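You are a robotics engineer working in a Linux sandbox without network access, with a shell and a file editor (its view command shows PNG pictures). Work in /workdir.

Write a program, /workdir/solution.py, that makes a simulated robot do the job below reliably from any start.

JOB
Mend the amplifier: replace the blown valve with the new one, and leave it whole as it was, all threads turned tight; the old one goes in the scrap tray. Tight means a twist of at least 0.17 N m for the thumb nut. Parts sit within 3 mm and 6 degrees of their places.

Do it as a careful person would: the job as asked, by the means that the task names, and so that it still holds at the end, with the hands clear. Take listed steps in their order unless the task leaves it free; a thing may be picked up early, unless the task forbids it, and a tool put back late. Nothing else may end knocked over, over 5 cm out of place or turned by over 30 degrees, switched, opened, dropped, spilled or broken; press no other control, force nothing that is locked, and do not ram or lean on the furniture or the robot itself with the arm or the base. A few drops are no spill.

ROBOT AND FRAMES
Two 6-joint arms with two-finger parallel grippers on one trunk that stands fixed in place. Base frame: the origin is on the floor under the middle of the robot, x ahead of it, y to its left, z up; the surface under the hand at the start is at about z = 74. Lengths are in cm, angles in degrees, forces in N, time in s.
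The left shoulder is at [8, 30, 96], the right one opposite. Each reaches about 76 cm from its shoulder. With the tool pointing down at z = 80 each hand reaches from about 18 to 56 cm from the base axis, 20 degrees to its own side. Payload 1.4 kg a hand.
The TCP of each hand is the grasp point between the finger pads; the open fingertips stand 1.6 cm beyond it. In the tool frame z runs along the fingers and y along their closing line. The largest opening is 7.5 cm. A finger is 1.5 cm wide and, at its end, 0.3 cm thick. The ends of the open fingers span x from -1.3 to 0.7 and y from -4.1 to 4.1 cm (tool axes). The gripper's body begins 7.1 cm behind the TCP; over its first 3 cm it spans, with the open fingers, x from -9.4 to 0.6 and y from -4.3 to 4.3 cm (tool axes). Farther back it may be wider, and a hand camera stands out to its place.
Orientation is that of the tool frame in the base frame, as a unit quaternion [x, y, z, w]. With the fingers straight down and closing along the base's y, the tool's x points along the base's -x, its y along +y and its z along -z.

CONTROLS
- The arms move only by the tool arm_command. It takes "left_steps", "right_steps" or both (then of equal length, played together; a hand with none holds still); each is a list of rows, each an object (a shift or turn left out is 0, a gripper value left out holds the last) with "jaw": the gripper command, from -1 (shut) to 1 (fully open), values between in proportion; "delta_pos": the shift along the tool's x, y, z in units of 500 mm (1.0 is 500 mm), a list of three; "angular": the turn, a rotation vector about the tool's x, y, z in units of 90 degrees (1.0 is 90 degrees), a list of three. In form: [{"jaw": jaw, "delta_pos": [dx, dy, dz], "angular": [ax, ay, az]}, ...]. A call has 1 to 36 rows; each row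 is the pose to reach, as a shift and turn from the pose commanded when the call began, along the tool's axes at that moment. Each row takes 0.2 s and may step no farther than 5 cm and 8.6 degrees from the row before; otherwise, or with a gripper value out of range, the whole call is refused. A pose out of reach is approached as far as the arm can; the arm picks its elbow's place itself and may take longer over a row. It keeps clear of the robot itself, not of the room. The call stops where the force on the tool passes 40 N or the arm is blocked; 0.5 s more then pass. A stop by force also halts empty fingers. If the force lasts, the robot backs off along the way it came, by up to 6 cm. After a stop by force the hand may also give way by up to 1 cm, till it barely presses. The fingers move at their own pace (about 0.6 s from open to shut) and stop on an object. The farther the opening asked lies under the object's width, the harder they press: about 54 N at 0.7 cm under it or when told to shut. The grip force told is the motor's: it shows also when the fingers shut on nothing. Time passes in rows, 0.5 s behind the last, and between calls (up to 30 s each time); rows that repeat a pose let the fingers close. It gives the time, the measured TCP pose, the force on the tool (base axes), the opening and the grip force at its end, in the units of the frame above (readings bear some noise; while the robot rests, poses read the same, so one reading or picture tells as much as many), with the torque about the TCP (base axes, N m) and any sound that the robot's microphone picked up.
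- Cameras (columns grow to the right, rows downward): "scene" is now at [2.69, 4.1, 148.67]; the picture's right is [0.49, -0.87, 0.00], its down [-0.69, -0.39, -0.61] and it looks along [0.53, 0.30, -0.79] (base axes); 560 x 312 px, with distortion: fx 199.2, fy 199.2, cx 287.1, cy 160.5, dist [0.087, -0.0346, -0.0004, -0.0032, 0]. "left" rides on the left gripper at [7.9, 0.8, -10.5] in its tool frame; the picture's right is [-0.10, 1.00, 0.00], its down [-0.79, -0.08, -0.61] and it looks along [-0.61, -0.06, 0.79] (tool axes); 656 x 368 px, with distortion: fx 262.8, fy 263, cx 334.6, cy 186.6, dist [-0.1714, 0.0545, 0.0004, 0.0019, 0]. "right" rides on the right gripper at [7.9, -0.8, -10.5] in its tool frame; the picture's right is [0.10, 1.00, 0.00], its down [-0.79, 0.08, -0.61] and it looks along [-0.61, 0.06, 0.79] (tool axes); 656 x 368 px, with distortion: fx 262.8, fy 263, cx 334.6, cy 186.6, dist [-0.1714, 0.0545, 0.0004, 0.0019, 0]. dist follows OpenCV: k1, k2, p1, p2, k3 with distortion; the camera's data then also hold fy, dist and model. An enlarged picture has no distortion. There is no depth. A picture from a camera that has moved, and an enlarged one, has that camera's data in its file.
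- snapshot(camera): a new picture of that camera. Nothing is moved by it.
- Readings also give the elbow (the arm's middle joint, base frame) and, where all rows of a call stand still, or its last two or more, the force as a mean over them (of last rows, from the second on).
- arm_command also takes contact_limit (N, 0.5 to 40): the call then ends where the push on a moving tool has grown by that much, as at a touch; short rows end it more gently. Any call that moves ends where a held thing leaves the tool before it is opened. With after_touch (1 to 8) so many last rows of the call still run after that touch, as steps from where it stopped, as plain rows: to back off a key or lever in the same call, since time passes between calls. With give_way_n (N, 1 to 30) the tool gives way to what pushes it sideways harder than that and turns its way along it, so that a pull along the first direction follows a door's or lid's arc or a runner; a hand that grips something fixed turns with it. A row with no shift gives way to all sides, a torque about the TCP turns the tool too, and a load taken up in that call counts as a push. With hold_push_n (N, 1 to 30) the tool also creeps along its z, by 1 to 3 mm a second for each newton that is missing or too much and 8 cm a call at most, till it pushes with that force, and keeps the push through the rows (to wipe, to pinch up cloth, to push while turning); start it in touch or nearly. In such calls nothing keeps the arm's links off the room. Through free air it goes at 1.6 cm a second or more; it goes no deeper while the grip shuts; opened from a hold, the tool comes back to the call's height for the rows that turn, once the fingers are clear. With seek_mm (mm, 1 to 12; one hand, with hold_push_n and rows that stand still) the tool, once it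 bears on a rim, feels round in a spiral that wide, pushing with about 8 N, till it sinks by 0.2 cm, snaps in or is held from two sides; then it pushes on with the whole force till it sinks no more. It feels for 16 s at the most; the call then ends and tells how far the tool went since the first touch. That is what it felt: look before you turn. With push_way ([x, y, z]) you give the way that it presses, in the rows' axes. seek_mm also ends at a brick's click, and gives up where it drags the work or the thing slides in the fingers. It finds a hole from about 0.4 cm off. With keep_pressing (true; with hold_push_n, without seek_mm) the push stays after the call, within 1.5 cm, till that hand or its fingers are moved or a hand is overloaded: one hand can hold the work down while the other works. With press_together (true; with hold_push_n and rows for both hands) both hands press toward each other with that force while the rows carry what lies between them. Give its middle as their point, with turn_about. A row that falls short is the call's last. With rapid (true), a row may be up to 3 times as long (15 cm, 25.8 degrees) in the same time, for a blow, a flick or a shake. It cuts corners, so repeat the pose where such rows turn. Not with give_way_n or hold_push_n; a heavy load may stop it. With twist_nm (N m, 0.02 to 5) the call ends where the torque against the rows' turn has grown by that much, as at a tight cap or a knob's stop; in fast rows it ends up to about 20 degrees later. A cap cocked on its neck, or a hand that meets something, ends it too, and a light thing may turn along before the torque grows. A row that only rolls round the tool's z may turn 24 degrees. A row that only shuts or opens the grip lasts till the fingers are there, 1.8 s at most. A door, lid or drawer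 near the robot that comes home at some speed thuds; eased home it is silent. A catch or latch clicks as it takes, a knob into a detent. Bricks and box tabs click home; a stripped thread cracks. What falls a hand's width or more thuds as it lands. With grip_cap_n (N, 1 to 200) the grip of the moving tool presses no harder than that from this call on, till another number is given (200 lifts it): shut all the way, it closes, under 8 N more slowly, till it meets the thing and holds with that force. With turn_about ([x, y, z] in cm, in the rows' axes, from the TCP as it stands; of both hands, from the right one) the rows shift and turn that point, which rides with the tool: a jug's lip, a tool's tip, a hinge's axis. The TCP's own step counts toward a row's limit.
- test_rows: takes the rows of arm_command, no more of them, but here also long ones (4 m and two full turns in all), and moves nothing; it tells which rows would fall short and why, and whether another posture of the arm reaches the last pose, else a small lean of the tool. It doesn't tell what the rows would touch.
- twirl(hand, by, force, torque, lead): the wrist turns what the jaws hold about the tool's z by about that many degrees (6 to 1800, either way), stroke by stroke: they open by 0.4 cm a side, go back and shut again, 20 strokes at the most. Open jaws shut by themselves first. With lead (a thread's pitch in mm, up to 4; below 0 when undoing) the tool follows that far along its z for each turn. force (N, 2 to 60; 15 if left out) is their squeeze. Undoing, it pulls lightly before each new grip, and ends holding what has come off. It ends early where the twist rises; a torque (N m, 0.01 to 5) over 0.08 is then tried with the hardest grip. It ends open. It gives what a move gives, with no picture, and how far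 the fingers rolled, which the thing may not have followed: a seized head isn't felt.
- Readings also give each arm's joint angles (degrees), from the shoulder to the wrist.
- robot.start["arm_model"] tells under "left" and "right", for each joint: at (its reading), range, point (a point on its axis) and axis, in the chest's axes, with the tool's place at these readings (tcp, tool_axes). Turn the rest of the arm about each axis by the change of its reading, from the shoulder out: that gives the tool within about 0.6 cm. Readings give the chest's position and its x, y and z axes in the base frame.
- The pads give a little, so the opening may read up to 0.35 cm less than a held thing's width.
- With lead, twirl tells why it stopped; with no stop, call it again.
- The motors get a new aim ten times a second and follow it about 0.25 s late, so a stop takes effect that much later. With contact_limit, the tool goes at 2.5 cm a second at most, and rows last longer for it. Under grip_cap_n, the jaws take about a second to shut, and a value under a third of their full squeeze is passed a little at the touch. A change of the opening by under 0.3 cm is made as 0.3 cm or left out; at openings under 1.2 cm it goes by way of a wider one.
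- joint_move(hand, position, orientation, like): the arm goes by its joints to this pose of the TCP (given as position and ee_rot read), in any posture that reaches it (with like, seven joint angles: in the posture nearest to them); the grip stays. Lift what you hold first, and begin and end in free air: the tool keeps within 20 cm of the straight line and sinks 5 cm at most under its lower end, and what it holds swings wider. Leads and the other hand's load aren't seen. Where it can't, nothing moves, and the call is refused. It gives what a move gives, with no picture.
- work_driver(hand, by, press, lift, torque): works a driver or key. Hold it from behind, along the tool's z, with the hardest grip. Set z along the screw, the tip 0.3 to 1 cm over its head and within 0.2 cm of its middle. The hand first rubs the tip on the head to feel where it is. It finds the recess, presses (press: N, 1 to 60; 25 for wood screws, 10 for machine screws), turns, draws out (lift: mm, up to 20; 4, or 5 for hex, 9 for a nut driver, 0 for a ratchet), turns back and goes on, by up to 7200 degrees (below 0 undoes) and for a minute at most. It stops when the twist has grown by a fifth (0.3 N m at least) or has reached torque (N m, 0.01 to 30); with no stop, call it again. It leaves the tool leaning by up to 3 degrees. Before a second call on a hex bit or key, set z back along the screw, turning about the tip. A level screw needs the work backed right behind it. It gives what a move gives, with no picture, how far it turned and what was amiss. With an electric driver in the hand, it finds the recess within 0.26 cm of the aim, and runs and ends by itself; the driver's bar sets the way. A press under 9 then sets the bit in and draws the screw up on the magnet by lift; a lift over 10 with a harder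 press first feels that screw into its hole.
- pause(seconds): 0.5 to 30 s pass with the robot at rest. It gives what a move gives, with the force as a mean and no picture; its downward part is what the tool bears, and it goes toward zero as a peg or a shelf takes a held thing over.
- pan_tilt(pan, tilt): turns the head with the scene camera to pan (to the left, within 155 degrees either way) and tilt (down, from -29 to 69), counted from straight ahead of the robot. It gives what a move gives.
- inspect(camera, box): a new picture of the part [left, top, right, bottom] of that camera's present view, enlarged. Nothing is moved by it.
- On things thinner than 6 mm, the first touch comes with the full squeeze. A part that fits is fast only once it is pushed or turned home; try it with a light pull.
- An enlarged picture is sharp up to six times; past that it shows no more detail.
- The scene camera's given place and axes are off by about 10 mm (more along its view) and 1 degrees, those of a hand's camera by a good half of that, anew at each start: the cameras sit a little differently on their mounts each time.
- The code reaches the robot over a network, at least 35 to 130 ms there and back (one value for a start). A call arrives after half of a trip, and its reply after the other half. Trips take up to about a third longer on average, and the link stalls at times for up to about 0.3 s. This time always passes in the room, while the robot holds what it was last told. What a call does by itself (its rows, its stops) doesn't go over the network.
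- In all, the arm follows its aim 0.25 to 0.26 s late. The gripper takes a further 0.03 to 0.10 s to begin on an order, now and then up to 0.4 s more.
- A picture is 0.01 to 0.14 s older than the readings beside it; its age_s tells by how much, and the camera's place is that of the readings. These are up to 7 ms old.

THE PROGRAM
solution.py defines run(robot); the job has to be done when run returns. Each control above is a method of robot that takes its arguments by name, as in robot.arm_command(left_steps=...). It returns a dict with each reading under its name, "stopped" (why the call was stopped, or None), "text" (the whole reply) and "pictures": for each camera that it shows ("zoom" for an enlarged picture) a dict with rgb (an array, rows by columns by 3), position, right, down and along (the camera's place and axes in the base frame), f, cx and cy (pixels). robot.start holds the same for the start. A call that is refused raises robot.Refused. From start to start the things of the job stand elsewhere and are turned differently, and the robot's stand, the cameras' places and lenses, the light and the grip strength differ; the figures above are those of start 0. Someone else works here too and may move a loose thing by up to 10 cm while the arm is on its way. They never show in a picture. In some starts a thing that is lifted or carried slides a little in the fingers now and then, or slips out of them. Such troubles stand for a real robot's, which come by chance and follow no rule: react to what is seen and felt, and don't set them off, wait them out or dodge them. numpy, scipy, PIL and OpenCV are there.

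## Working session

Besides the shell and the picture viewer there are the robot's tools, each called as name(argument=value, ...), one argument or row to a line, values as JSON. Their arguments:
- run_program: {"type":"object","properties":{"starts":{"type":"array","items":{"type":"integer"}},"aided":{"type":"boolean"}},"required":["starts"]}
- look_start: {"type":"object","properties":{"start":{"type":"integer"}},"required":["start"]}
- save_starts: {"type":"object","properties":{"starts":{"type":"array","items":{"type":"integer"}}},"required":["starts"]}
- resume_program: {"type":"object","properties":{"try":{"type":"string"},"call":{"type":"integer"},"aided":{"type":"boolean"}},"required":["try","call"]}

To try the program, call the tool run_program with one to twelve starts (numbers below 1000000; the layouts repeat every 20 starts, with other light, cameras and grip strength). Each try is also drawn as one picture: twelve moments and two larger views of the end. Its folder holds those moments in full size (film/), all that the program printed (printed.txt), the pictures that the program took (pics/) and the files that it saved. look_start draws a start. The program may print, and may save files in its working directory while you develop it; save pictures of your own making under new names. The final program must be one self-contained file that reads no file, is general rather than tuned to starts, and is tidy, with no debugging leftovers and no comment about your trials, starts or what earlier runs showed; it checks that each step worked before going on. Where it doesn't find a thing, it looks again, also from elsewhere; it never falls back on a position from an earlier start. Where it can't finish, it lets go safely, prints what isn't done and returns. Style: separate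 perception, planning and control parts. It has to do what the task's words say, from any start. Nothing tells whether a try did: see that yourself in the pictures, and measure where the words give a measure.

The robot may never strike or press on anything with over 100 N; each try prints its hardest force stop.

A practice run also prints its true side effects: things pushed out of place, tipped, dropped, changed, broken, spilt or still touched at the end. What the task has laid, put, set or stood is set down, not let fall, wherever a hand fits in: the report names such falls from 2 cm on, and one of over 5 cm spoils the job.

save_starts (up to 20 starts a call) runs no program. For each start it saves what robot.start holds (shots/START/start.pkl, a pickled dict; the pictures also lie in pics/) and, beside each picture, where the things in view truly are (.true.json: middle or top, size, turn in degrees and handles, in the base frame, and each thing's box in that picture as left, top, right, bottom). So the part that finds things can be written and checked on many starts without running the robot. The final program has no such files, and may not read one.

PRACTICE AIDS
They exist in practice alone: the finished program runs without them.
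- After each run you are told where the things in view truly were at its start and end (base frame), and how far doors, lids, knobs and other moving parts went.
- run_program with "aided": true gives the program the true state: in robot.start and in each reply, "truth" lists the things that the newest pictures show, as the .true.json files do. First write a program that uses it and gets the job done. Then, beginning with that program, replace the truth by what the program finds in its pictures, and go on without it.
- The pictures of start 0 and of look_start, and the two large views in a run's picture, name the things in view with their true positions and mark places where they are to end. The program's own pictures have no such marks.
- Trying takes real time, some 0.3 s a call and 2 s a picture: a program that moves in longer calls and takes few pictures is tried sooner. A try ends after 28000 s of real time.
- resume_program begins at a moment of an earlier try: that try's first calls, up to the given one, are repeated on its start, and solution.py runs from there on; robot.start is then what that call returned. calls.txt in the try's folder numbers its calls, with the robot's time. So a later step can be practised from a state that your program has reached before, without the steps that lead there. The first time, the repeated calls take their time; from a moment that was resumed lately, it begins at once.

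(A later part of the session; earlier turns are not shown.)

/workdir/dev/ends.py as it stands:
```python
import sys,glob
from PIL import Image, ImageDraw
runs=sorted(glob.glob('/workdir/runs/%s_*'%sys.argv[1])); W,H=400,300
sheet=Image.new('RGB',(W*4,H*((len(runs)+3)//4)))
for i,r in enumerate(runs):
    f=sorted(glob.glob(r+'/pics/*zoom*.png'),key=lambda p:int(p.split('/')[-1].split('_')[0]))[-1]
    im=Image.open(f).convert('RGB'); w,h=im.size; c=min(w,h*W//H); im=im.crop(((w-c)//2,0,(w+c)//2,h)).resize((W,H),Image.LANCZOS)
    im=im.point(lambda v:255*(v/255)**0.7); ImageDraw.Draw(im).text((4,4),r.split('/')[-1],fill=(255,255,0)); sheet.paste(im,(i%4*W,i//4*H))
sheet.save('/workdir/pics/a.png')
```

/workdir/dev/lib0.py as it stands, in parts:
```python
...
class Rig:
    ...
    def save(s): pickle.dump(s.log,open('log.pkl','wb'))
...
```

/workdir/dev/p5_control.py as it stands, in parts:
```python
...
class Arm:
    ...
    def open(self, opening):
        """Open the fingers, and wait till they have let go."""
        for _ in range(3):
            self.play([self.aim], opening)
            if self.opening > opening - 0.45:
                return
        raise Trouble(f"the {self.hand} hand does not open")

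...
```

run_program(
  starts=[1012,1013,1014,1015,1016,1017,1018,1019,1020,1021,1022,1023],
)

```text
start 1012: the program ran to its end; ended at 1088 s after 737 calls; force stops 0; side effects: none; picture: runs/052_start1012/film.png
truly, at the start (base frame, cm): valve amplifier middle [47.6, 15.2, 82.6], turned -69.0 degrees; guard cage middle [44.0, 13.9, 85.7], turned -69.0 degrees; new valve middle [64.6, -3.5, 75.5], turned -141.0 degrees; valve shield middle [44.0, 13.9, 83.8], turned -69.0 degrees; thumb nut middle [41.6, 20.2, 90.6], turned -69.0 degrees; thumb nut middle [46.4, 7.5, 90.6], turned -69.0 degrees; scrap tray top [69.7, -16.3, 74.4], turned 135.0 degrees; scrap tray middle [69.7, -16.3, 75.5], turned -45.0 degrees; leaflet middle [76.6, 29.9, 87.3], turned -35.0 degrees
truly, at the end (base frame, cm): valve amplifier middle [47.6, 15.2, 82.6], turned -69.0 degrees; guard cage middle [43.9, 13.9, 85.7], turned -69.0 degrees; valve shield middle [44.0, 13.9, 83.8], turned -69.0 degrees; thumb nut middle [41.6, 20.2, 90.6], turned -126.0 degrees; thumb nut middle [46.4, 7.5, 90.6], turned -173.0 degrees; blown valve middle [70.4, -16.0, 76.0], turned -97.0 degrees; scrap tray top [69.7, -16.3, 74.4], turned 135.0 degrees
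The amplifier is mended.

start 1013: the program ran to its end; ended at 1085 s after 696 calls; force stops 0; side effects: none; picture: runs/052_start1013/film.png
truly, at the start (base frame, cm): valve amplifier middle [46.6, 26.5, 82.6], turned -71.0 degrees; guard cage middle [43.0, 25.2, 85.7], turned -71.0 degrees; new valve middle [44.4, 5.4, 75.5], turned -139.0 degrees; valve shield middle [43.0, 25.2, 83.8], turned -71.0 degrees; thumb nut middle [40.8, 31.7, 90.6], turned -71.0 degrees; thumb nut middle [45.2, 18.8, 90.6], turned -71.0 degrees; scrap tray top [42.7, -5.8, 74.4], turned 90.0 degrees; transistor middle [44.7, -30.0, 74.7], turned -90.0 degrees; transistor middle [38.7, -36.2, 74.7], turned -90.0 degrees; yellow potentiometer middle [44.7, -36.2, 75.7], turned -90.0 degrees; white jack socket middle [50.7, -29.8, 74.7], turned -90.0 degrees; blue potentiometer middle [50.7, -36.2, 75.7], turned -90.0 degrees; pedal battery middle [37.7, -43.2, 74.8], turned -90.0 degrees; circuit board middle [49.2, -43.2, 75.6], turned -90.0 degrees; parts rest middle [49.2, -43.2, 74.6], turned -90.0 degrees; black jack socket middle [56.7, -30.2, 74.7], turned -90.0 degrees
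truly, at the end (base frame, cm): valve amplifier middle [46.6, 26.5, 82.6], turned -71.0 degrees; guard cage middle [43.0, 25.3, 85.7], turned -71.0 degrees; new valve middle [43.0, 25.2, 83.5], turned 180.0 degrees; valve shield middle [43.0, 25.2, 83.8], turned -72.0 degrees; thumb nut middle [40.8, 31.7, 90.6], turned 112.0 degrees; thumb nut middle [45.2, 18.8, 90.6], turned 172.0 degrees; blown valve middle [42.4, -6.4, 76.0], turned -42.0 degrees; scrap tray top [42.7, -5.8, 74.4], turned 90.0 degrees; pedal battery middle [37.7, -43.2, 74.8], turned -90.0 degrees; pedal base middle [49.2, -54.0, 75.0], turned -90.0 degrees; pedal cover middle [49.2, -64.8, 75.5], turned -90.0 degrees; circuit board middle [49.2, -43.2, 75.6], turned -90.0 degrees; yellow potentiometer middle [44.7, -36.2, 75.7], turned -90.0 degrees; parts rest middle [49.2, -43.2, 74.6], turned -90.0 degrees; blue potentiometer middle [50.7, -36.2, 75.7], turned -90.0 degrees
The amplifier is mended.

start 1014: the program ran to its end; ended at 1130 s after 722 calls; force stops 0; side effects: none; picture: runs/052_start1014/film.png
truly, at the start (base frame, cm): valve amplifier middle [49.1, 7.7, 82.6], turned -109.0 degrees; guard cage middle [45.5, 9.0, 85.7], turned -109.0 degrees; new valve middle [65.2, 1.6, 75.6], turned -99.0 degrees; valve shield middle [45.5, 9.0, 83.8], turned -109.0 degrees; thumb nut middle [47.8, 15.4, 90.6], turned -109.0 degrees; thumb nut middle [43.3, 2.6, 90.6], turned -109.0 degrees; scrap tray top [52.7, -15.8, 74.4], turned 90.0 degrees; transistor middle [48.7, -46.2, 74.7], turned -90.0 degrees; scrap tray middle [52.7, -15.8, 75.5], turned -90.0 degrees; white jack socket middle [60.7, -39.8, 74.7], turned -90.0 degrees; pedal battery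 middle [47.7, -53.2, 74.8], turned -90.0 degrees; black jack socket middle [66.7, -40.2, 74.7], turned -90.0 degrees; circuit board middle [59.2, -53.2, 75.6], turned -90.0 degrees; parts rest middle [59.2, -53.2, 74.6], turned -90.0 degrees; valve stand middle [66.7, -15.2, 74.9], turned -90.0 degrees; pedal base middle [59.2, -64.0, 75.0], turned -90.0 degrees
truly, at the end (base frame, cm): valve amplifier middle [49.1, 7.7, 82.6], turned -109.0 degrees; guard cage middle [45.6, 9.0, 85.7], turned -109.0 degrees; valve shield middle [45.5, 9.0, 83.8], turned -109.0 degrees; thumb nut middle [47.8, 15.4, 90.6], turned -25.0 degrees; thumb nut middle [43.3, 2.6, 90.6], turned 169.0 degrees; blown valve middle [53.4, -15.7, 76.0], turned -146.0 degrees; scrap tray top [52.7, -15.8, 74.4], turned 90.0 degrees; pedal battery middle [47.7, -53.2, 74.8], turned -90.0 degrees; transistor middle [48.7, -46.2, 74.7], turned -90.0 degrees; yellow potentiometer middle [54.7, -46.2, 75.7], turned -90.0 degrees; transistor middle [54.7, -40.0, 74.7], turned -90.0 degrees; circuit board middle [59.2, -53.2, 75.6], turned -90.0 degrees; parts rest middle [59.2, -53.2, 74.6], turned -90.0 degrees
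The amplifier is mended.

start 1015: the program ran to its end; ended at 1054 s after 720 calls; force stops 0; side effects: none; picture: runs/052_start1015/film.png
truly, at the start (base frame, cm): valve amplifier middle [51.2, -24.5, 82.6], turned -138.0 degrees; guard cage middle [48.7, -21.7, 85.7], turned -138.0 degrees; new valve middle [32.3, -45.1, 75.5], turned 144.0 degrees; valve shield middle [48.7, -21.7, 83.8], turned -138.0 degrees; thumb nut middle [53.8, -17.1, 90.6], turned -138.0 degrees; thumb nut middle [43.6, -26.2, 90.6], turned -138.0 degrees; scrap tray top [22.6, -44.9, 74.4], turned 45.0 degrees; scrap tray middle [22.6, -44.9, 75.5], turned -135.0 degrees; valve stand middle [41.7, -44.1, 74.9], turned -120.0 degrees; transistor middle [6.9, -63.4, 74.7], turned -135.0 degrees; white jack socket middle [11.2, -67.6, 74.7], turned -135.0 degrees
truly, at the end (base frame, cm): valve amplifier middle [51.2, -24.5, 82.6], turned -138.0 degrees; guard cage middle [48.7, -21.7, 85.7], turned -139.0 degrees; valve shield middle [48.7, -21.7, 83.8], turned -138.0 degrees; thumb nut middle [53.8, -17.1, 90.6], turned 91.0 degrees; thumb nut middle [43.6, -26.2, 90.6], turned -170.0 degrees; blown valve middle [22.8, -45.7, 76.0], turned -40.0 degrees; scrap tray top [22.4, -44.8, 74.4], turned 46.0 degrees; scrap tray middle [22.4, -44.8, 75.5], turned -134.0 degrees; white jack socket middle [11.2, -67.6, 74.7], turned -135.0 degrees; black jack socket middle [15.2, -72.0, 74.7], turned -135.0 degrees; valve stand middle [41.7, -44.1, 74.9], turned -120.0 degrees; blue potentiometer middle [6.7, -72.1, 75.7], turned -135.0 degrees; red potentiometer middle [11.0, -76.3, 75.7], turned -135.0 degrees; circuit board middle [0.7, -75.9, 75.6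], turned -135.0 degrees; parts rest middle [0.7, -75.9, 74.6], turned -135.0 degrees; foot switch middle [8.3, -83.5, 76.0], turned -135.0 degrees
The amplifier is mended.

start 1016: the program ran to its end; ended at 987 s after 649 calls; force stops 0; side effects: none; picture: runs/052_start1016/film.png
truly, at the start (base frame, cm): valve amplifier middle [46.9, 31.2, 82.6], turned -71.0 degrees; keeper bar middle [43.3, 30.0, 88.6], turned -71.0 degrees; guard cage middle [43.3, 30.0, 85.7], turned -71.0 degrees; new valve middle [56.3, 12.0, 75.5], turned 111.0 degrees; valve shield middle [43.3, 30.0, 83.8], turned -71.0 degrees; thumb nut middle [41.1, 36.4, 90.6], turned -71.0 degrees; thumb nut middle [45.4, 23.5, 90.6], turned -71.0 degrees; scrap tray top [41.9, 2.0, 74.4], turned -30.0 degrees; transistor middle [44.7, -30.0, 74.7], turned -90.0 degrees; transistor middle [38.7, -36.2, 74.7], turned -90.0 degrees; yellow potentiometer middle [44.7, -36.2, 75.7], turned -90.0 degrees; white jack socket middle [50.7, -29.8, 74.7], turned -90.0 degrees; blue potentiometer middle [50.7, -36.2, 75.7], turned -90.0 degrees; pedal battery middle [37.7, -43.2, 74.8], turned -90.0 degrees; circuit board middle [49.2, -43.2, 75.6], turned -90.0 degrees; parts rest middle [49.2, -43.2, 74.6], turned -90.0 degrees
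truly, at the end (base frame, cm): valve amplifier middle [46.9, 31.2, 82.6], turned -71.0 degrees; keeper bar middle [43.3, 29.9, 88.6], turned -71.0 degrees; guard cage middle [43.3, 30.0, 85.7], turned -71.0 degrees; new valve middle [43.3, 30.0, 83.5], turned 137.0 degrees; valve shield middle [43.3, 30.0, 83.8], turned -72.0 degrees; thumb nut middle [41.1, 36.4, 90.6], turned -142.0 degrees; thumb nut middle [45.4, 23.5, 90.6], turned -93.0 degrees; blown valve middle [40.9, 3.1, 76.0], turned 111.0 degrees; scrap tray top [41.9, 2.0, 74.4], turned -30.0 degrees; pedal battery middle [37.7, -43.2, 74.8], turned -90.0 degrees; pedal base middle [49.2, -54.0, 75.0], turned -90.0 degrees; pedal cover middle [49.2, -64.8, 75.5], turned -90.0 degrees; circuit board middle [49.2, -43.2, 75.6], turned -90.0 degrees; yellow potentiometer middle [44.7, -36.2, 75.7], turned -90.0 degrees; parts rest middle [49.2, -43.2, 74.6], turned -90.0 degrees; blue potentiometer middle [50.7, -36.2, 75.7], turned -90.0 degrees
The amplifier is mended.

start 1017: the program ran to its end; ended at 1052 s after 708 calls; force stops 0; side effects: none; picture: runs/052_start1017/film.png
truly, at the start (base frame, cm): valve amplifier middle [48.8, 21.2, 82.6], turned -52.0 degrees; guard cage middle [45.8, 18.8, 85.7], turned -52.0 degrees; new valve middle [40.3, 7.8, 75.5], turned -102.0 degrees; valve shield middle [45.8, 18.8, 83.8], turned -52.0 degrees; thumb nut middle [41.6, 24.1, 90.6], turned -52.0 degrees; thumb nut middle [50.0, 13.5, 90.6], turned -52.0 degrees; scrap tray top [62.2, -6.4, 74.4], turned -34.0 degrees; scrap tray middle [62.2, -6.4, 75.5], turned 146.0 degrees; leaflet middle [73.4, 33.1, 87.3], turned -60.0 degrees; transistor middle [81.2, -33.6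, 74.7], turned -45.0 degrees; transistor middle [81.1, -25.0, 74.7], turned -45.0 degrees
truly, at the end (base frame, cm): valve amplifier middle [48.8, 21.2, 82.6], turned -52.0 degrees; guard cage middle [45.7, 18.8, 85.7], turned -52.0 degrees; new valve middle [45.8, 18.8, 83.5], turned -46.0 degrees; valve shield middle [45.8, 18.8, 83.8], turned -50.0 degrees; thumb nut middle [41.6, 24.1, 90.6], turned -85.0 degrees; thumb nut middle [50.0, 13.5, 90.6], turned -114.0 degrees; blown valve middle [62.3, -6.9, 76.0], turned 56.0 degrees; scrap tray top [62.2, -6.4, 74.4], turned -34.0 degrees
The amplifier is mended.

start 1018: the program ran to its end; ended at 1121 s after 745 calls; force stops 0; side effects: none; picture: runs/052_start1018/film.png
truly, at the start (base frame, cm): valve amplifier middle [48.3, 14.2, 82.6], turned -68.0 degrees; guard cage middle [44.8, 12.8, 85.7], turned -68.0 degrees; new valve middle [67.4, 2.4, 75.5], turned 148.0 degrees; valve shield middle [44.8, 12.8, 83.8], turned -68.0 degrees; thumb nut middle [42.3, 19.1, 90.6], turned -68.0 degrees; thumb nut middle [47.3, 6.5, 90.6], turned -68.0 degrees; scrap tray top [49.4, -12.3, 74.4], turned 157.0 degrees; transistor middle [49.7, -40.0, 74.7], turned -90.0 degrees; transistor middle [43.7, -46.2, 74.7], turned -90.0 degrees; yellow potentiometer middle [49.7, -46.2, 75.7], turned -90.0 degrees; scrap tray middle [49.4, -12.3, 75.5], turned -23.0 degrees; blue potentiometer middle [55.7, -46.2, 75.7], turned -90.0 degrees; pedal battery middle [42.7, -53.2, 74.8], turned -90.0 degrees; valve stand middle [61.7, -15.2, 74.9], turned -90.0 degrees; circuit board middle [54.2, -53.2, 75.6], turned -90.0 degrees; red potentiometer middle [61.7, -46.2, 75.7], turned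 -90.0 degrees
truly, at the end (base frame, cm): valve amplifier middle [48.3, 14.2, 82.6], turned -68.0 degrees; guard cage middle [44.8, 12.9, 85.7], turned -68.0 degrees; valve shield middle [44.7, 12.8, 83.8], turned -74.0 degrees; thumb nut middle [42.3, 19.1, 90.6], turned -120.0 degrees; thumb nut middle [47.2, 6.5, 90.6], turned -114.0 degrees; blown valve middle [49.9, -12.5, 76.0], turned 67.0 degrees; scrap tray top [49.4, -12.3, 74.4], turned 157.0 degrees; pedal battery middle [42.7, -53.2, 74.8], turned -90.0 degrees; transistor middle [43.7, -46.2, 74.7], turned -90.0 degrees; yellow potentiometer middle [49.7, -46.2, 75.7], turned -90.0 degrees; transistor middle [49.7, -40.0, 74.7], turned -90.0 degrees; circuit board middle [54.2, -53.2, 75.6], turned -90.0 degrees; parts rest middle [54.2, -53.2, 74.6], turned -90.0 degrees; pedal base middle [54.2, -64.0, 75.0], turned -90.0 degrees; blue potentiometer middle [55.7, -46.2, 75.7], turned -90.0 degrees
The amplifier is mended.

start 1019: the program ran to its end; ended at 1127 s after 778 calls; force stops 0; side effects: none; picture: runs/052_start1019/film.png
truly, at the start (base frame, cm): valve amplifier middle [46.9, 10.2, 82.6], turned -85.0 degrees; guard cage middle [43.1, 9.9, 85.7], turned -85.0 degrees; new valve middle [72.8, -22.0, 75.6], turned -169.0 degrees; valve shield middle [43.1, 9.9, 83.8], turned -85.0 degrees; thumb nut middle [42.5, 16.7, 90.6], turned -85.0 degrees; thumb nut middle [43.7, 3.1, 90.6], turned -85.0 degrees; scrap tray top [61.2, -14.5, 74.4], turned -27.0 degrees; scrap tray middle [61.2, -14.5, 75.5], turned 153.0 degrees; leaflet middle [74.7, 27.0, 87.3], turned -56.0 degrees; valve stand middle [79.1, -13.1, 74.9], turned -45.0 degrees
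truly, at the end (base frame, cm): valve amplifier middle [46.9, 10.2, 82.6], turned -85.0 degrees; guard cage middle [43.0, 9.9, 85.7], turned -85.0 degrees; new valve middle [43.1, 9.9, 83.5], turned -49.0 degrees; valve shield middle [43.1, 9.9, 83.8], turned -86.0 degrees; thumb nut middle [42.5, 16.7, 90.6], turned 136.0 degrees; thumb nut middle [43.7, 3.1, 90.6], turned -80.0 degrees; blown valve middle [61.8, -14.5, 76.0], turned -115.0 degrees; scrap tray top [61.2, -14.5, 74.4], turned -27.0 degrees
The amplifier is mended.

start 1020: the program ran to its end; ended at 1157 s after 753 calls; force stops 0; side effects: none; picture: runs/052_start1020/film.png
truly, at the start (base frame, cm): valve amplifier middle [47.5, 13.7, 82.6], turned -83.0 degrees; guard cage middle [43.8, 13.2, 85.7], turned -83.0 degrees; new valve middle [65.1, 4.6, 75.5], turned -152.0 degrees; valve shield middle [43.7, 13.2, 83.8], turned -83.0 degrees; thumb nut middle [43.0, 20.0, 90.6], turned -83.0 degrees; thumb nut middle [44.5, 6.5, 90.6], turned -83.0 degrees; scrap tray top [50.8, -8.6, 74.4], turned -76.0 degrees; transistor middle [49.7, -35.0, 74.7], turned -90.0 degrees; transistor middle [43.7, -41.2, 74.7], turned -90.0 degrees; yellow potentiometer middle [49.7, -41.2, 75.7], turned -90.0 degrees; white jack socket middle [55.7, -34.8, 74.7], turned -90.0 degrees; pedal battery middle [42.7, -48.2, 74.8], turned -90.0 degrees; black jack socket middle [61.7, -35.2, 74.7], turned -90.0 degrees; circuit board middle [54.2, -48.2, 75.6], turned -90.0 degrees; parts rest middle [54.2, -48.2, 74.6], turned -90.0 degrees; scrap tray middle [50.8, -8.6, 75.5], turned 104.0 degrees
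truly, at the end (base frame, cm): valve amplifier middle [47.5, 13.7, 82.6], turned -83.0 degrees; guard cage middle [43.8, 13.2, 85.7], turned -83.0 degrees; valve shield middle [43.7, 13.2, 83.8], turned -83.0 degrees; thumb nut middle [43.0, 20.0, 90.6], turned 141.0 degrees; thumb nut middle [44.5, 6.5, 90.6], turned -113.0 degrees; blown valve middle [49.8, -7.7, 75.9], turned -170.0 degrees; scrap tray top [50.8, -8.6, 74.4], turned -76.0 degrees; pedal battery middle [42.7, -48.2, 74.8], turned -90.0 degrees; transistor middle [43.7, -41.2, 74.7], turned -90.0 degrees; yellow potentiometer middle [49.7, -41.2, 75.7], turned -90.0 degrees; circuit board middle [54.2, -48.2, 75.6], turned -90.0 degrees; pedal base middle [54.2, -59.0, 75.0], turned -90.0 degrees; parts rest middle [54.2, -48.2, 74.6], turned -90.0 degrees; transistor middle [49.7, -35.0, 74.7], turned -90.0 degrees; pedal cover middle [54.2, -69.8, 75.5], turned -90.0 degrees; blue potentiometer middle [55.7, -41.2, 75.7], turned -90.0 degrees
The amplifier is mended.

start 1021: the program ran to its end; ended at 1185 s after 817 calls; force stops 0; side effects: none; picture: runs/052_start1021/film.png
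truly, at the start (base frame, cm): valve amplifier middle [44.7, 15.1, 82.6], turned -63.0 degrees; guard cage middle [41.3, 13.3, 85.7], turned -63.0 degrees; new valve middle [80.1, -17.9, 75.6], turned -71.0 degrees; valve shield middle [41.3, 13.3, 83.8], turned -63.0 degrees; thumb nut middle [38.2, 19.4, 90.6], turned -63.0 degrees; thumb nut middle [44.4, 7.3, 90.6], turned -63.0 degrees; scrap tray top [63.5, -9.3, 74.4], turned -41.0 degrees; scrap tray middle [63.5, -9.3, 75.5], turned 139.0 degrees; leaflet middle [78.1, 28.1, 87.3], turned -52.0 degrees
truly, at the end (base frame, cm): valve amplifier middle [44.6, 15.1, 82.6], turned -63.0 degrees; guard cage middle [41.2, 13.3, 85.7], turned -63.0 degrees; new valve middle [41.3, 13.3, 83.5], turned 80.0 degrees; valve shield middle [41.3, 13.3, 83.8], turned -63.0 degrees; thumb nut middle [38.2, 19.4, 90.6], turned -97.0 degrees; thumb nut middle [44.4, 7.3, 90.6], turned -101.0 degrees; blown valve middle [63.7, -9.3, 75.9], turned -141.0 degrees; scrap tray top [63.5, -9.3, 74.4], turned -41.0 degrees
While taking off the keeper bar: the left arm was stopped (stopped in row 6 (left hand): the held thing left the tool; the commanded pose is now the measured one).
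The amplifier is mended.

start 1022: the program ran to its end; ended at 1111 s after 735 calls; force stops 0; side effects: none; picture: runs/052_start1022/film.png
truly, at the start (base frame, cm): valve amplifier middle [50.6, 18.9, 82.6], turned -100.0 degrees; guard cage middle [46.8, 19.6, 85.7], turned -100.0 degrees; new valve middle [63.1, -8.2, 75.5], turned -149.0 degrees; valve shield middle [46.8, 19.6, 83.8], turned -100.0 degrees; thumb nut middle [48.0, 26.3, 90.6], turned -100.0 degrees; thumb nut middle [45.6, 12.9, 90.6], turned -100.0 degrees; scrap tray top [42.7, -10.8, 74.4], turned 90.0 degrees; transistor middle [44.7, -35.0, 74.7], turned -90.0 degrees; transistor middle [38.7, -41.2, 74.7], turned -90.0 degrees; yellow potentiometer middle [44.7, -41.2, 75.7], turned -90.0 degrees; white jack socket middle [50.7, -34.8, 74.7], turned -90.0 degrees; blue potentiometer middle [50.7, -41.2, 75.7], turned -90.0 degrees; black jack socket middle [56.7, -35.2, 74.7], turned -90.0 degrees; pedal battery middle [37.7, -48.2, 74.8], turned -90.0 degrees; scrap tray middle [42.7, -10.8, 75.5], turned -90.0 degrees; circuit board middle [49.2, -48.2, 75.6], turned -90.0 degrees
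truly, at the end (base frame, cm): valve amplifier middle [50.6, 18.9, 82.6], turned -100.0 degrees; guard cage middle [46.9, 19.6, 85.7], turned -100.0 degrees; valve shield middle [46.8, 19.6, 83.8], turned -101.0 degrees; thumb nut middle [48.0, 26.3, 90.6], turned -152.0 degrees; thumb nut middle [45.6, 12.9, 90.6], turned 137.0 degrees; blown valve middle [43.2, -11.2, 76.0], turned -49.0 degrees; scrap tray top [42.7, -10.8, 74.4], turned 90.0 degrees; pedal battery middle [37.7, -48.2, 74.8], turned -90.0 degrees; yellow potentiometer middle [44.7, -41.2, 75.7], turned -90.0 degrees; circuit board middle [49.2, -48.2, 75.6], turned -90.0 degrees; pedal base middle [49.2, -59.0, 75.0], turned -90.0 degrees; parts rest middle [49.2, -48.2, 74.6], turned -90.0 degrees; pedal cover middle [49.2, -69.8, 75.5], turned -90.0 degrees; blue potentiometer middle [50.7, -41.2, 75.7], turned -90.0 degrees; white jack socket middle [50.7, -34.8, 74.7], turned -90.0 degrees; red potentiometer middle [56.7, -41.2, 75.7], turned -90.0 degrees
While fitting the keeper bar: the fingers missed the keeper bar.
While fitting the keeper bar: the keeper bar is not where it was.
The amplifier is mended.

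start 1023: the program ran to its end; ended at 1061 s after 716 calls; force stops 0; side effects: none; picture: runs/052_start1023/film.png
truly, at the start (base frame, cm): valve amplifier middle [41.4, 11.6, 82.6], turned -74.0 degrees; guard cage middle [37.7, 10.6, 85.7], turned -74.0 degrees; new valve middle [64.3, -11.8, 75.5], turned 54.0 degrees; valve shield middle [37.7, 10.6, 83.8], turned -74.0 degrees; thumb nut middle [35.9, 17.1, 90.6], turned -74.0 degrees; thumb nut middle [39.6, 4.0, 90.6], turned -74.0 degrees; scrap tray top [37.7, -15.8, 74.4], turned 90.0 degrees; transistor middle [39.7, -40.0, 74.7], turned -90.0 degrees; white jack socket middle [45.7, -39.8, 74.7], turned -90.0 degrees; scrap tray middle [37.7, -15.8, 75.5], turned -90.0 degrees; black jack socket middle [51.7, -40.2, 74.7], turned -90.0 degrees; yellow potentiometer middle [39.7, -46.2, 75.7], turned -90.0 degrees; blue potentiometer middle [45.7, -46.2, 75.7], turned -90.0 degrees; transistor middle [33.7, -46.2, 74.7], turned -90.0 degrees; valve stand middle [51.7, -15.2, 74.9], turned -90.0 degrees; red potentiometer middle [51.7, -46.2, 75.7], turned -90.0 degrees
truly, at the end (base frame, cm): valve amplifier middle [41.4, 11.6, 82.6], turned -74.0 degrees; guard cage middle [37.8, 10.6, 85.7], turned -74.0 degrees; new valve middle [37.7, 10.6, 83.5], turned -107.0 degrees; valve shield middle [37.7, 10.6, 83.8], turned -75.0 degrees; thumb nut middle [35.9, 17.1, 90.6], turned -129.0 degrees; thumb nut middle [39.6, 4.0, 90.6], turned -159.0 degrees; blown valve middle [37.3, -14.9, 76.0], turned -178.0 degrees; scrap tray top [37.7, -15.8, 74.4], turned 90.0 degrees; pedal battery middle [32.7, -53.2, 74.8], turned -90.0 degrees; transistor middle [33.7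, -46.2, 74.7], turned -90.0 degrees; yellow potentiometer middle [39.7, -46.2, 75.7], turned -90.0 degrees; circuit board middle [44.2, -53.2, 75.6], turned -90.0 degrees; parts rest middle [44.2, -53.2, 74.6], turned -90.0 degrees; pedal base middle [44.2, -64.0, 75.0], turned -90.0 degrees; blue potentiometer middle [45.7, -46.2, 75.7], turned -90.0 degrees; white jack socket middle [45.7, -39.8, 74.7], turned -90.0 degrees
The amplifier is mended.
```

```bash
cd /workdir; cp solution.py dev/old/2030/solution_final.py; cp dev/p*_*.py dev/old/2030/; export OMP_NUM_THREADS=1; python3 dev/ends.py 052; cp pics/a.png pics/ends052.png; python3 dev/bars.py 052; cp pics/a.png pics/bars052.png; cat dev/bars.py | head -30; for s in 1021 1022; do grep -n -i -E "stopped|thud|left the" runs/052_start$s/calls.txt | head -5; done
```

```text
import sys,glob,json
import numpy as np
from PIL import Image, ImageDraw
runs=sorted(glob.glob('/workdir/runs/%s_*'%sys.argv[1])); W,H=400,260
sheet=Image.new('RGB',(W*4,H*((len(runs)+3)//4)))
num=lambda p:int(p.split('/')[-1].split('_')[0])
for i,r in enumerate(runs):
    fs=sorted(glob.glob(r+'/pics/*zoom.json'),key=num); J=[json.load(open(f)) for f in fs]; P=np.array([j['position'] for j in J])
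    pairs=[k for k in range(1,len(fs)) if num(fs[k])-num(fs[k-1])==2 and np.linalg.norm(P[k]-P[k-1])<0.1 and P[k][2]<130 and J[k]['f']<800 and num(fs[k-1])-num(fs[k-2])>8 and num(fs[k+1])-num(fs[k])<=8 and np.linalg.norm(P[k+1]-P[k])>1]
    f=fs[pairs[-2]].replace('.json','.png')
    im=Image.open(f).convert('RGB'); w,h=im.size; c=min(w,h*W//H); im=im.crop(((w-c)//2,0,(w+c)//2,h)).resize((W,H),Image.LANCZOS)
    im=im.point(lambda v:255*(v/255)**0.7); ImageDraw.Draw(im).text((4,4),r.split('/')[-1]+' '+str(num(f)),fill=(255,255,0)); sheet.paste(im,(i%4*W,i//4*H))
sheet.save('/workdir/pics/a.png')
```

View /workdir/pics/ends052.png

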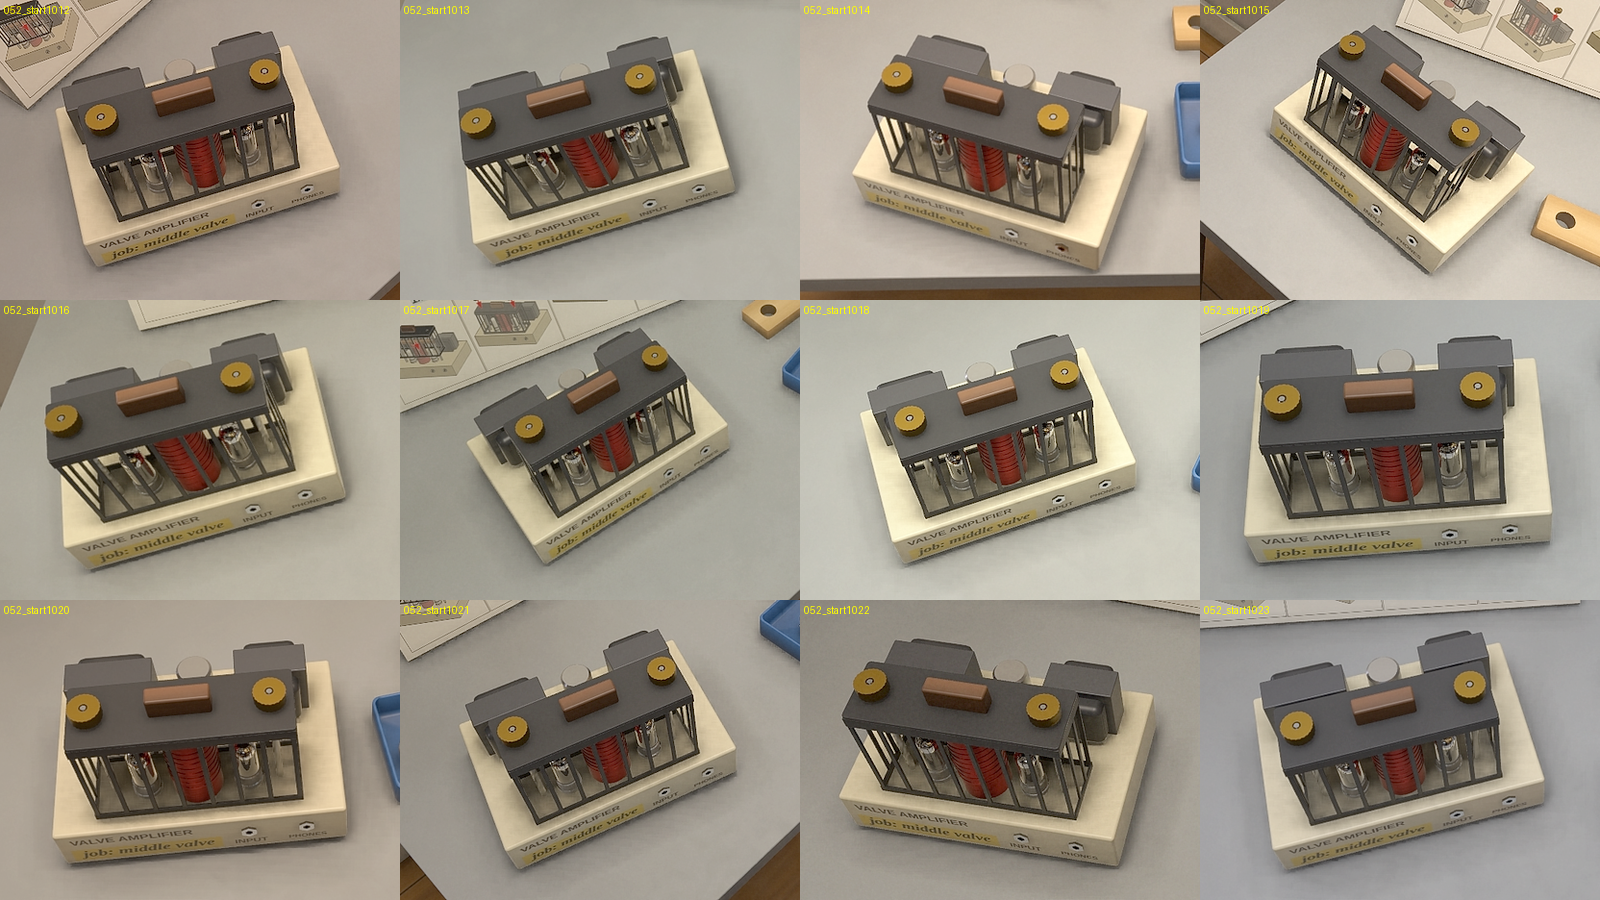

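View /workdir/pics/bars052.png

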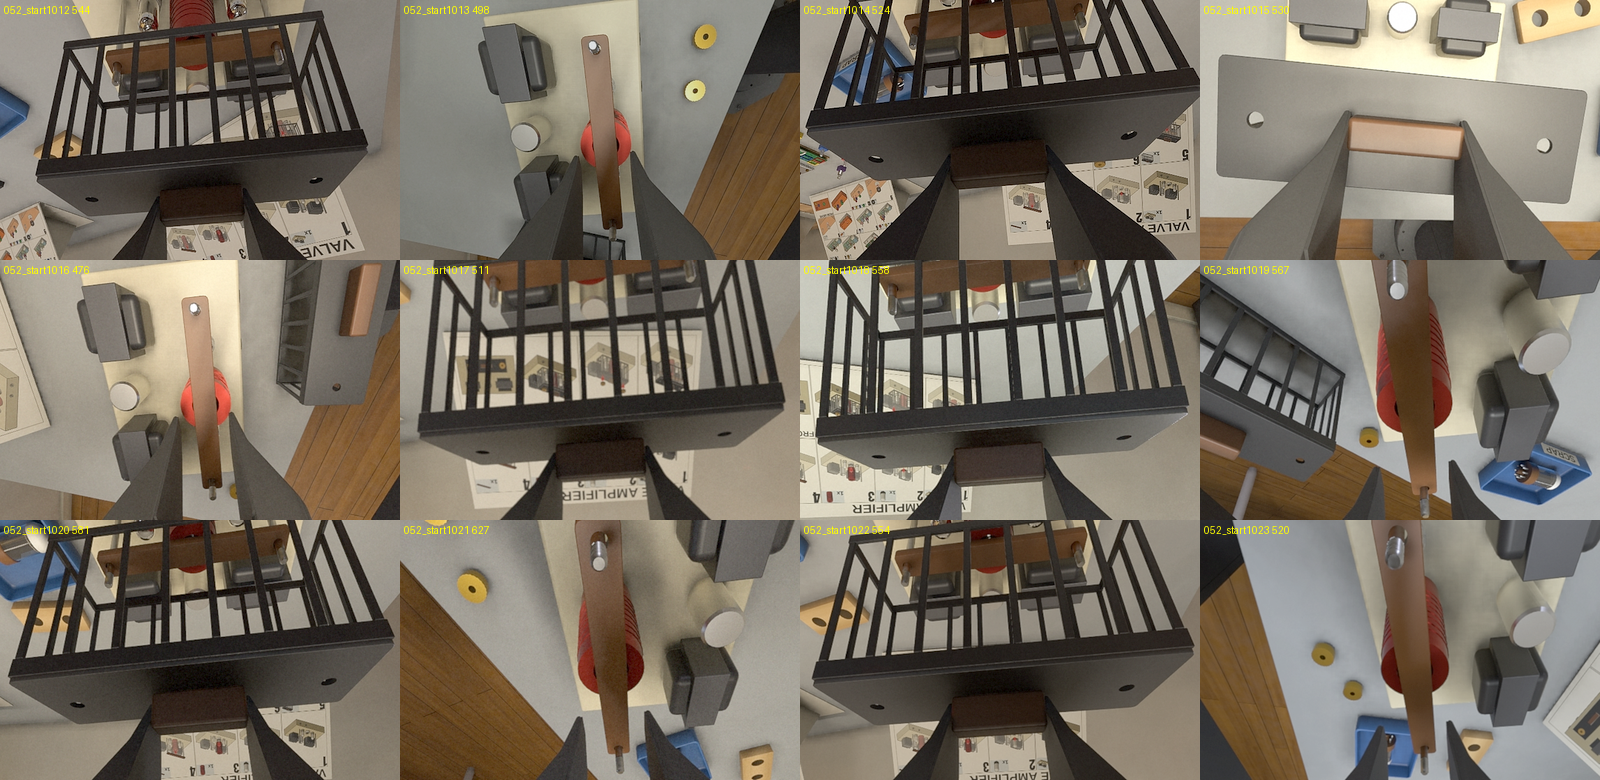

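```bash
cd /workdir; head -8 runs/052_start1021/calls.txt | cut -c1-200; ls runs/052_start1021 | head; sed -n 1,194p dev/p5_control.py
```

```text
1 1.2 s arm_command
2 2.3 s pause
3 2.4 s inspect
4 3.8 s arm_command
5 4.9 s pause
6 4.9 s inspect
7 7.1 s arm_command
8 8.5 s arm_command
calls.txt
film
film.png
pics
printed.txt
solution.py


# =============================================================================
# Control: the robot's calls, and moves to true poses
# =============================================================================

class Trouble(Exception):
    """A step did not work."""


SETBACKS = (Trouble, IndexError, ValueError)  # the last two come of fits and plans with nothing to go on


class Rig:
    """The robot, its latest readings and its cameras."""

    def __init__(self, robot):
        self.robot, self.readings = robot, dict(robot.start)
        self.lenses, self.sounds = dict(robot.start["pictures"]), ""
        self.calibration = Calibration()
        self.arms = {hand: Arm(self, hand) for hand in HANDS}

    def call(self, name, **arguments):
        before = {hand: arm.joints for hand, arm in self.arms.items()}
        try:
            reply = getattr(self.robot, name)(**arguments)
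        except self.robot.Refused as refusal:
            raise Trouble(f"the robot refused {name}: {refusal}") from refusal
        self.readings.update(reply)
        self.sounds += str(reply.get("heard") or "")
        for hand, arm in self.arms.items():
            if np.abs(arm.joints - before[hand]).max() > 0.15:
                self.calibration.arm_moved(hand, arm.joints - before[hand])
        return reply

    def place_view(self, view):
        view.pose = self.calibration.true_camera(view.camera, view.reported, view.joints)
        return view

    def camera(self, camera):
        if camera == "scene":
            return self.calibration.true_camera(camera, camera_pose(self.lenses[camera]), None)
        return self.arms[camera].pose @ self.calibration.mount[camera]

    def picture(self, camera, points=None, margin=8):
        """A view of the whole field, or enlarged to some base-frame points."""
        if camera in HANDS:
            self.call("pause", seconds=0.5)
        lens = self.lenses[camera]
        size = np.array(lens["rgb"].shape[1::-1], float)
        low, high = np.zeros(2), size
        if points is not None:
            local = apply(inverse(self.camera(camera)), points)
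            flat = np.clip(local[:, :2] / np.maximum(local[:, 2:], 1), -1.5, 1.5)
            k1, k2 = lens.get("dist", (0, 0))[:2]
            square = (flat ** 2).sum(1, keepdims=True)
            pixels = lens["f"] * flat * (1 + k1 * square + k2 * square ** 2) + [lens["cx"], lens["cy"]]
            low, high = np.clip(pixels.min(0) - margin, 0, size), np.clip(pixels.max(0) + margin, 0, size)
            half = size * np.clip(((high - low) / size).max(), 1 / 6, 1) / 2
            middle = np.clip((low + high) / 2, half, size - half)
            low, high = middle - half, middle + half
        reply = self.call("inspect", camera=camera, box=[int(v) for v in np.rint(np.r_[low, high])])
        view = View(reply["pictures"]["zoom"])
        view.camera, view.joints = camera, None
        if camera in HANDS:
            view.reported, view.joints = self.arms[camera].read, self.arms[camera].joints
        return self.place_view(view)

    def overview(self, pan):
        """Turn the head and take a picture of its whole field."""
        self.call("pan_tilt", pan=pan, tilt=57.0)
        self.lenses["scene"] = self.call("snapshot", camera="scene")["pictures"]["scene"]
        return self.picture("scene")


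class Arm:
    """One arm. Poses given to it are true ones; `aim` is what its motors were last told."""

    OPEN = 7.5
    STIFFNESS = np.array([80, 80, 80, 10, 10, 10])  # N m per radian

    def __init__(self, rig, hand):
        self.rig, self.hand = rig, hand
        self.aim = self.read
        self.droop = np.zeros(6)

    def reading(self, name):
        return np.array(self.rig.readings[f"{self.hand}_{name}"], float)

    @property
    def read(self):
        return shift(self.reading("position")) @ turn(Rotation.from_quat(self.reading("ee_rot")).as_rotvec())

    @property
    def joints(self):
        q, side = self.reading("joint angles"), SIDE[self.hand]
        return np.array([-side * q[0], q[1], q[3], q[4], side * (q[5] - 90), -side * q[6]])

    @property
    def true_joints(self):
        return self.joints + self.rig.calibration.joint_errors(self.hand)

    @property
    def pose(self):
        return self.rig.calibration.true_tool(self.hand, self.read, self.joints)

    @property
    def opening(self):
        return float(self.reading("width"))

    def aim_for(self, pose):
        return self.aim_at(self.rig.calibration.joints_for(self.hand, pose) + self.droop)

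    def aim_at(self, joints):
        return arm_frames(self.hand, np.clip(joints, JOINT_RANGE[:, 0] + 0.5, JOINT_RANGE[:, 1] - 0.5))[-1]

    def play(self, aims, opening=None, expected="torque grew", **options):
        """Send motor poses as rows. Returns False if the expected kind of stop ended them."""
        for first in range(0, len(aims), 36):
            rows = []
            for aim in aims[first:first + 36]:
                twist = to_twist(inverse(self.aim) @ aim)
                rows.append({"delta_pos": (twist[:3] / 50).tolist(), "angular": (twist[3:] * 2 / np.pi).tolist()})
                if opening is not None:
                    rows[-1]["jaw"] = float(np.clip(2 * opening / self.OPEN - 1, -1, 1))
            reply = self.rig.call("arm_command", **{self.hand + "_steps": rows}, **options)
            self.aim = self.read if reply["stopped"] or "out of reach" in reply["text"] else aim
            if expected in str(reply["stopped"]):
                return False
            if reply["stopped"]:
                raise Trouble(f"the {self.hand} arm was stopped ({reply['stopped']})")
        return True

    def follow(self, poses, step=3.5, opening=None, rest=0, **options):
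        """Go through true poses on straight lines, at most `step` cm a row."""
        aims, last = [], self.aim
        for pose in poses:
            goal = self.aim_for(pose)
            twist = to_twist(inverse(last) @ goal)
            distance, angle = gap(last, goal)
            count = max(1, int(np.ceil(max(distance / step, angle / 8.2))))
            aims += [last @ from_twist(twist * (i + 1) / count) for i in range(count)]
            last = goal
        self.play(aims + aims[-1:] * rest, opening, **options)

    def move(self, pose, **options):
        self.follow([pose], **options)

    def trim(self, pose, gain):
        """Learn from how far the joints have stayed short of a pose that they were told."""
        calibration = self.rig.calibration
        goal, told = calibration.joints_for(self.hand, pose), solve_arm(self.hand, self.aim)[0]
        self.droop = np.clip(told - goal + gain * (goal - calibration.joints_for(self.hand, self.pose)), -3, 3)

    def settle(self, pose, point=(0, 0, 0), distance=0.07, angle=0.5, tries=5):
        """Nudge the joints against their friction till a point of the tool is where `pose` has it."""
        for _ in range(tries):
            near = np.linalg.norm(apply(self.pose, point) - apply(pose, point)) < distance
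            if near and gap(self.pose, pose)[1] < angle or self.reading("contact_force")[2] > 10:
                return
            self.trim(pose, 0.9)
            self.play([self.aim_for(pose)])

    def relax(self):
        """Stop pressing on whatever the hand touches."""
        self.droop = np.zeros(6)
        self.move(self.pose, step=0.5)

    def give(self, pose, point, force):
        """The degrees by which the joints give when the tool presses down with a force at a base-frame point."""
        joints = self.rig.calibration.joints_for(self.hand, pose)
        torques = joint_twists(self.hand, joints).T @ np.r_[-force * UP, np.cross(point, -force * UP)] / 100
        return np.degrees(torques / self.STIFFNESS)

    def push(self, pose, point, force):
        """Press down with a force at a base-frame point, without letting the tool leave `pose`."""
        pressed = self.rig.calibration.joints_for(self.hand, pose) + self.give(pose, point, force)
        rows = max(4, int(gap(self.aim, self.aim_at(pressed))[1] / 5) + 1)
        told = np.linspace(solve_arm(self.hand, self.aim)[0], pressed, rows + 1)[1:]
        self.play([self.aim_at(joints) for joints in (*told, pressed, pressed)], expected="blocked")

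    def close(self, force):
        self.play([self.aim], 0, grip_cap_n=force)

    def open(self, opening):
        """Open the fingers, and wait till they have let go."""
        for _ in range(3):
            self.play([self.aim], opening)
            if self.opening > opening - 0.45:
                return
        raise Trouble(f"the {self.hand} hand does not open")

    def grips(self, width, slack=0.5):
        return abs(self.opening - width) < slack and self.reading("gripper_force") > 4
```

```bash
cd /workdir; python3 - <<'EOF'
import glob
from PIL import Image, ImageDraw
r='/workdir/runs/052_start1015'
num=lambda p:int(p.split('/')[-1].split('_')[0])
fs=[f for f in sorted(glob.glob(r+'/pics/*zoom.png'),key=num) if 485<=num(f)<=532]
W,H=400,225
sheet=Image.new('RGB',(W*4,H*((len(fs)+3)//4)))
for i,f in enumerate(fs):
    im=Image.open(f).convert('RGB').resize((W,H),Image.LANCZOS).point(lambda v:255*(v/255)**0.7); ImageDraw.Draw(im).text((4,4),str(num(f)),fill=(255,255,0)); sheet.paste(im,(i%4*W,i//4*H))
sheet.save('/workdir/pics/a.png'); print(len(fs))
EOF
cat dev/slips.py | head -30
```

```text
9
import pickle,glob,sys,numpy as np
from scipy.spatial.transform import Rotation as R
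np.set_printoptions(precision=2,suppress=True,linewidth=200)
NAMES=('thumb nut','guard cage','keeper bar','valve shield','blown valve','new valve')
for run in sys.argv[1:]:
  for f in sorted(glob.glob('/workdir/runs/%s*/log.pkl'%run)):
    L=pickle.load(open(f,'rb'))[0]; out=[]; held=0
    for h in ('left','right'):
      last=None
      for i,(n,k,r) in enumerate(L):
        if n!='arm_command' or not r.get('truth'): continue
        p=np.array(r[h+'_position']); Q=R.from_quat(r[h+'_ee_rot']).as_matrix()
        if r[h+'_gripper_force']<8 or r[h+'_width']<1:
            if last and 'left the tool' in str(r['stopped']) and h in r['stopped']: out.append('%d LEFT %s'%(i+1,last[0]))
            last=None; continue
        ts=[t for t in r['truth'] if t['name'] in NAMES and 'centre' in t and np.linalg.norm(p-t['centre'])<8 and abs(r[h+'_width']-{'thumb nut':2.35,'guard cage':4.75,'keeper bar':1.7,'valve shield':4,'blown valve':2.9,'new valve':2.9}[t['name']])<0.35]
        if not ts: continue
        t=min(ts,key=lambda t:np.linalg.norm(p-t['centre'])); rel=Q.T@(t['centre']-p)
        if last and last[0]==t['name']:
            held+=r['time_s']-last[2]
            if np.linalg.norm(rel-last[1])>0.55: out.append('%d %s %s'%(i+1,t['name'].split()[1],np.round(rel-last[1],1)))
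        last=(t['name'],rel,r['time_s'])
    print(f.split('/')[-2],'held %.0f'%held,'; '.join(out)[:330])
```

View /workdir/pics/a.png

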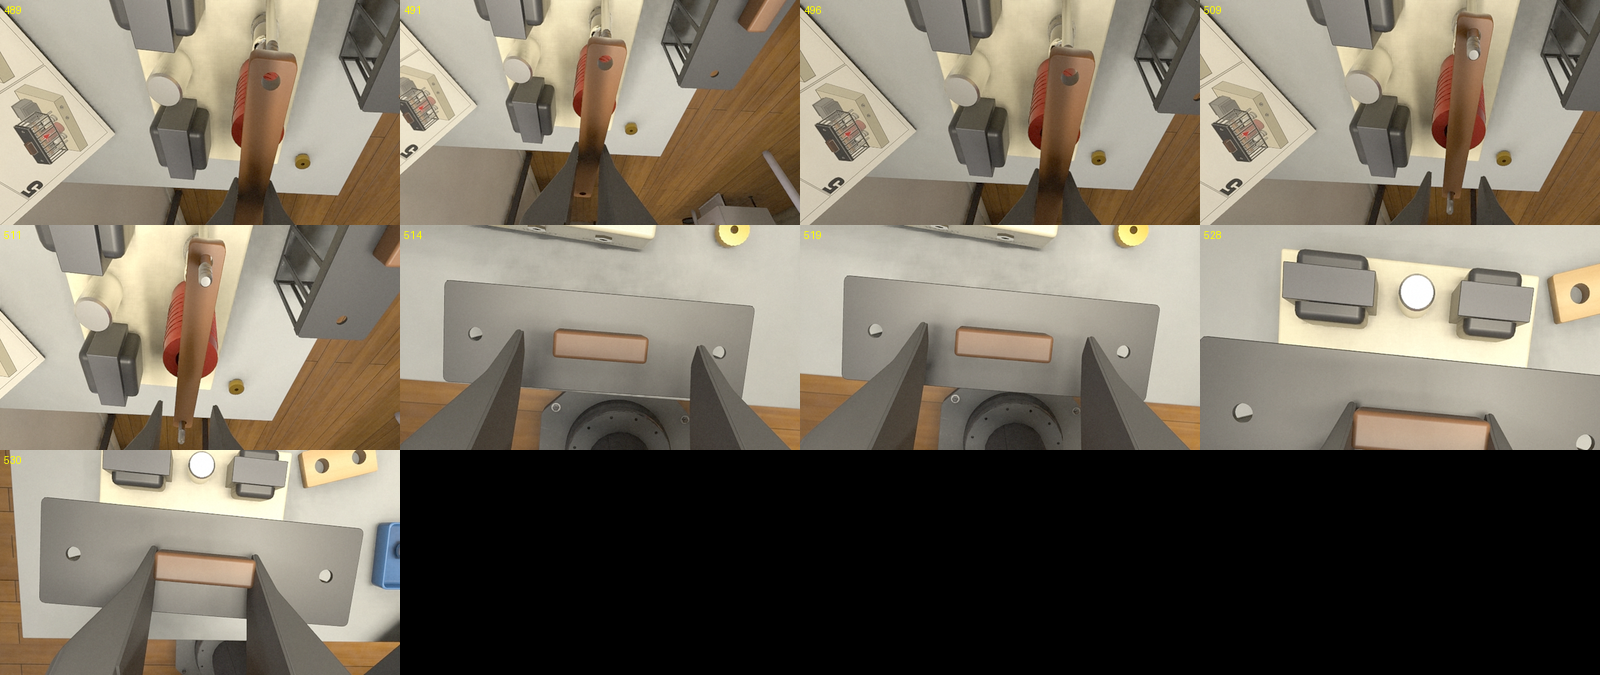

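```bash
cd /workdir; for d in runs/*; do t=$d/trace.txt; [ -f $t ] || continue; n=$(grep -c "!! stopped.*left the tool" $t); if [ $n -gt 0 ]; then echo "$d $n $(grep -A3 '!! stopped.*left the tool' $t | grep -o 'recover(.*' | head -2 | tr '\n' ' ') | $(grep undone $d/printed.txt | cut -c1-70)"; fi; done; ls -d runs/* | wc -l
```

```text
runs/020_start2 3 recover(thumb nut) recover(thumb nut)  |     undone = J.run(); print('undone:', undone, 'time', LOG[-1][2]['tim
runs/020_start7 3 recover(thumb nut) recover(thumb nut)  |     undone = J.run(); print('undone:', undone, 'time', LOG[-1][2]['tim
runs/023_start10 4 recover(thumb nut) recover(thumb nut)  | undone: ['tightening a thumb nut', 'tightening a thumb nut', 'checking
runs/023_start3 1 recover(thumb nut)  | undone: ['tightening a thumb nut', 'tightening a thumb nut', 'checking
runs/023_start6 1 recover(thumb nut)  |     undone = J.run(); print('undone:', undone, 'time', LOG[-1][2]['tim
runs/026_start40 1 recover(thumb nut)  | undone: [] time 1045.1
runs/033_start52 6 recover(thumb nut) recover(thumb nut)  | undone: ['tightening a thumb nut', 'checking the amplifier'] time 978.
runs/035_start83 1 recover(new valve)  | undone: [] time 995.0
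runs/035_start85 1 recover(guard cage)  | undone: ['fitting the keeper bar', 'fitting the guard cage', 'tighteni
runs/035_start99 2 recover(thumb nut) recover(new valve)  | undone: [] time 1083.6
runs/036_start104 1 recover(valve shield)  | 
runs/036_start116 1 recover(thumb nut)  | 
runs/038_start121 1 recover(guard cage)  | undone: ['fitting the guard cage', 'tightening a thumb nut', 'tighteni
runs/038_start122 3 recover(valve shield) recover(valve shield)  | undone: [] time 1160.2
runs/040_start136 1 recover(thumb nut)  | undone: [] time 1060.3
runs/041_start145 1 recover(guard cage)  | undone: ['picking up the guard cage', 'taking off the keeper bar', 'pi
runs/045_start185 1 recover(new valve)  | undone: [] time 1256.3
runs/046_start204 1 recover(thumb nut)  | 
runs/047_start110 2 recover(thumb nut) recover(guard cage)  | undone: ['picking up the keeper bar', 'taking off the valve shield', '
runs/048_start224 1 recover(guard cage)  | undone: [] time 1278.3
runs/048_start225 2 recover(thumb nut)  | undone: [] time 1300.1
runs/050_start234 1 recover(thumb nut)  | 
runs/050_start240 1 recover(thumb nut)  | undone: [] time 1159.7
runs/051_start245 1 recover(valve shield)  | undone: [] time 1207.2
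runs/051_start252 1 recover(thumb nut)  | undone: ['tightening a thumb nut', 'tightening a thumb nut', 'checking
254
```

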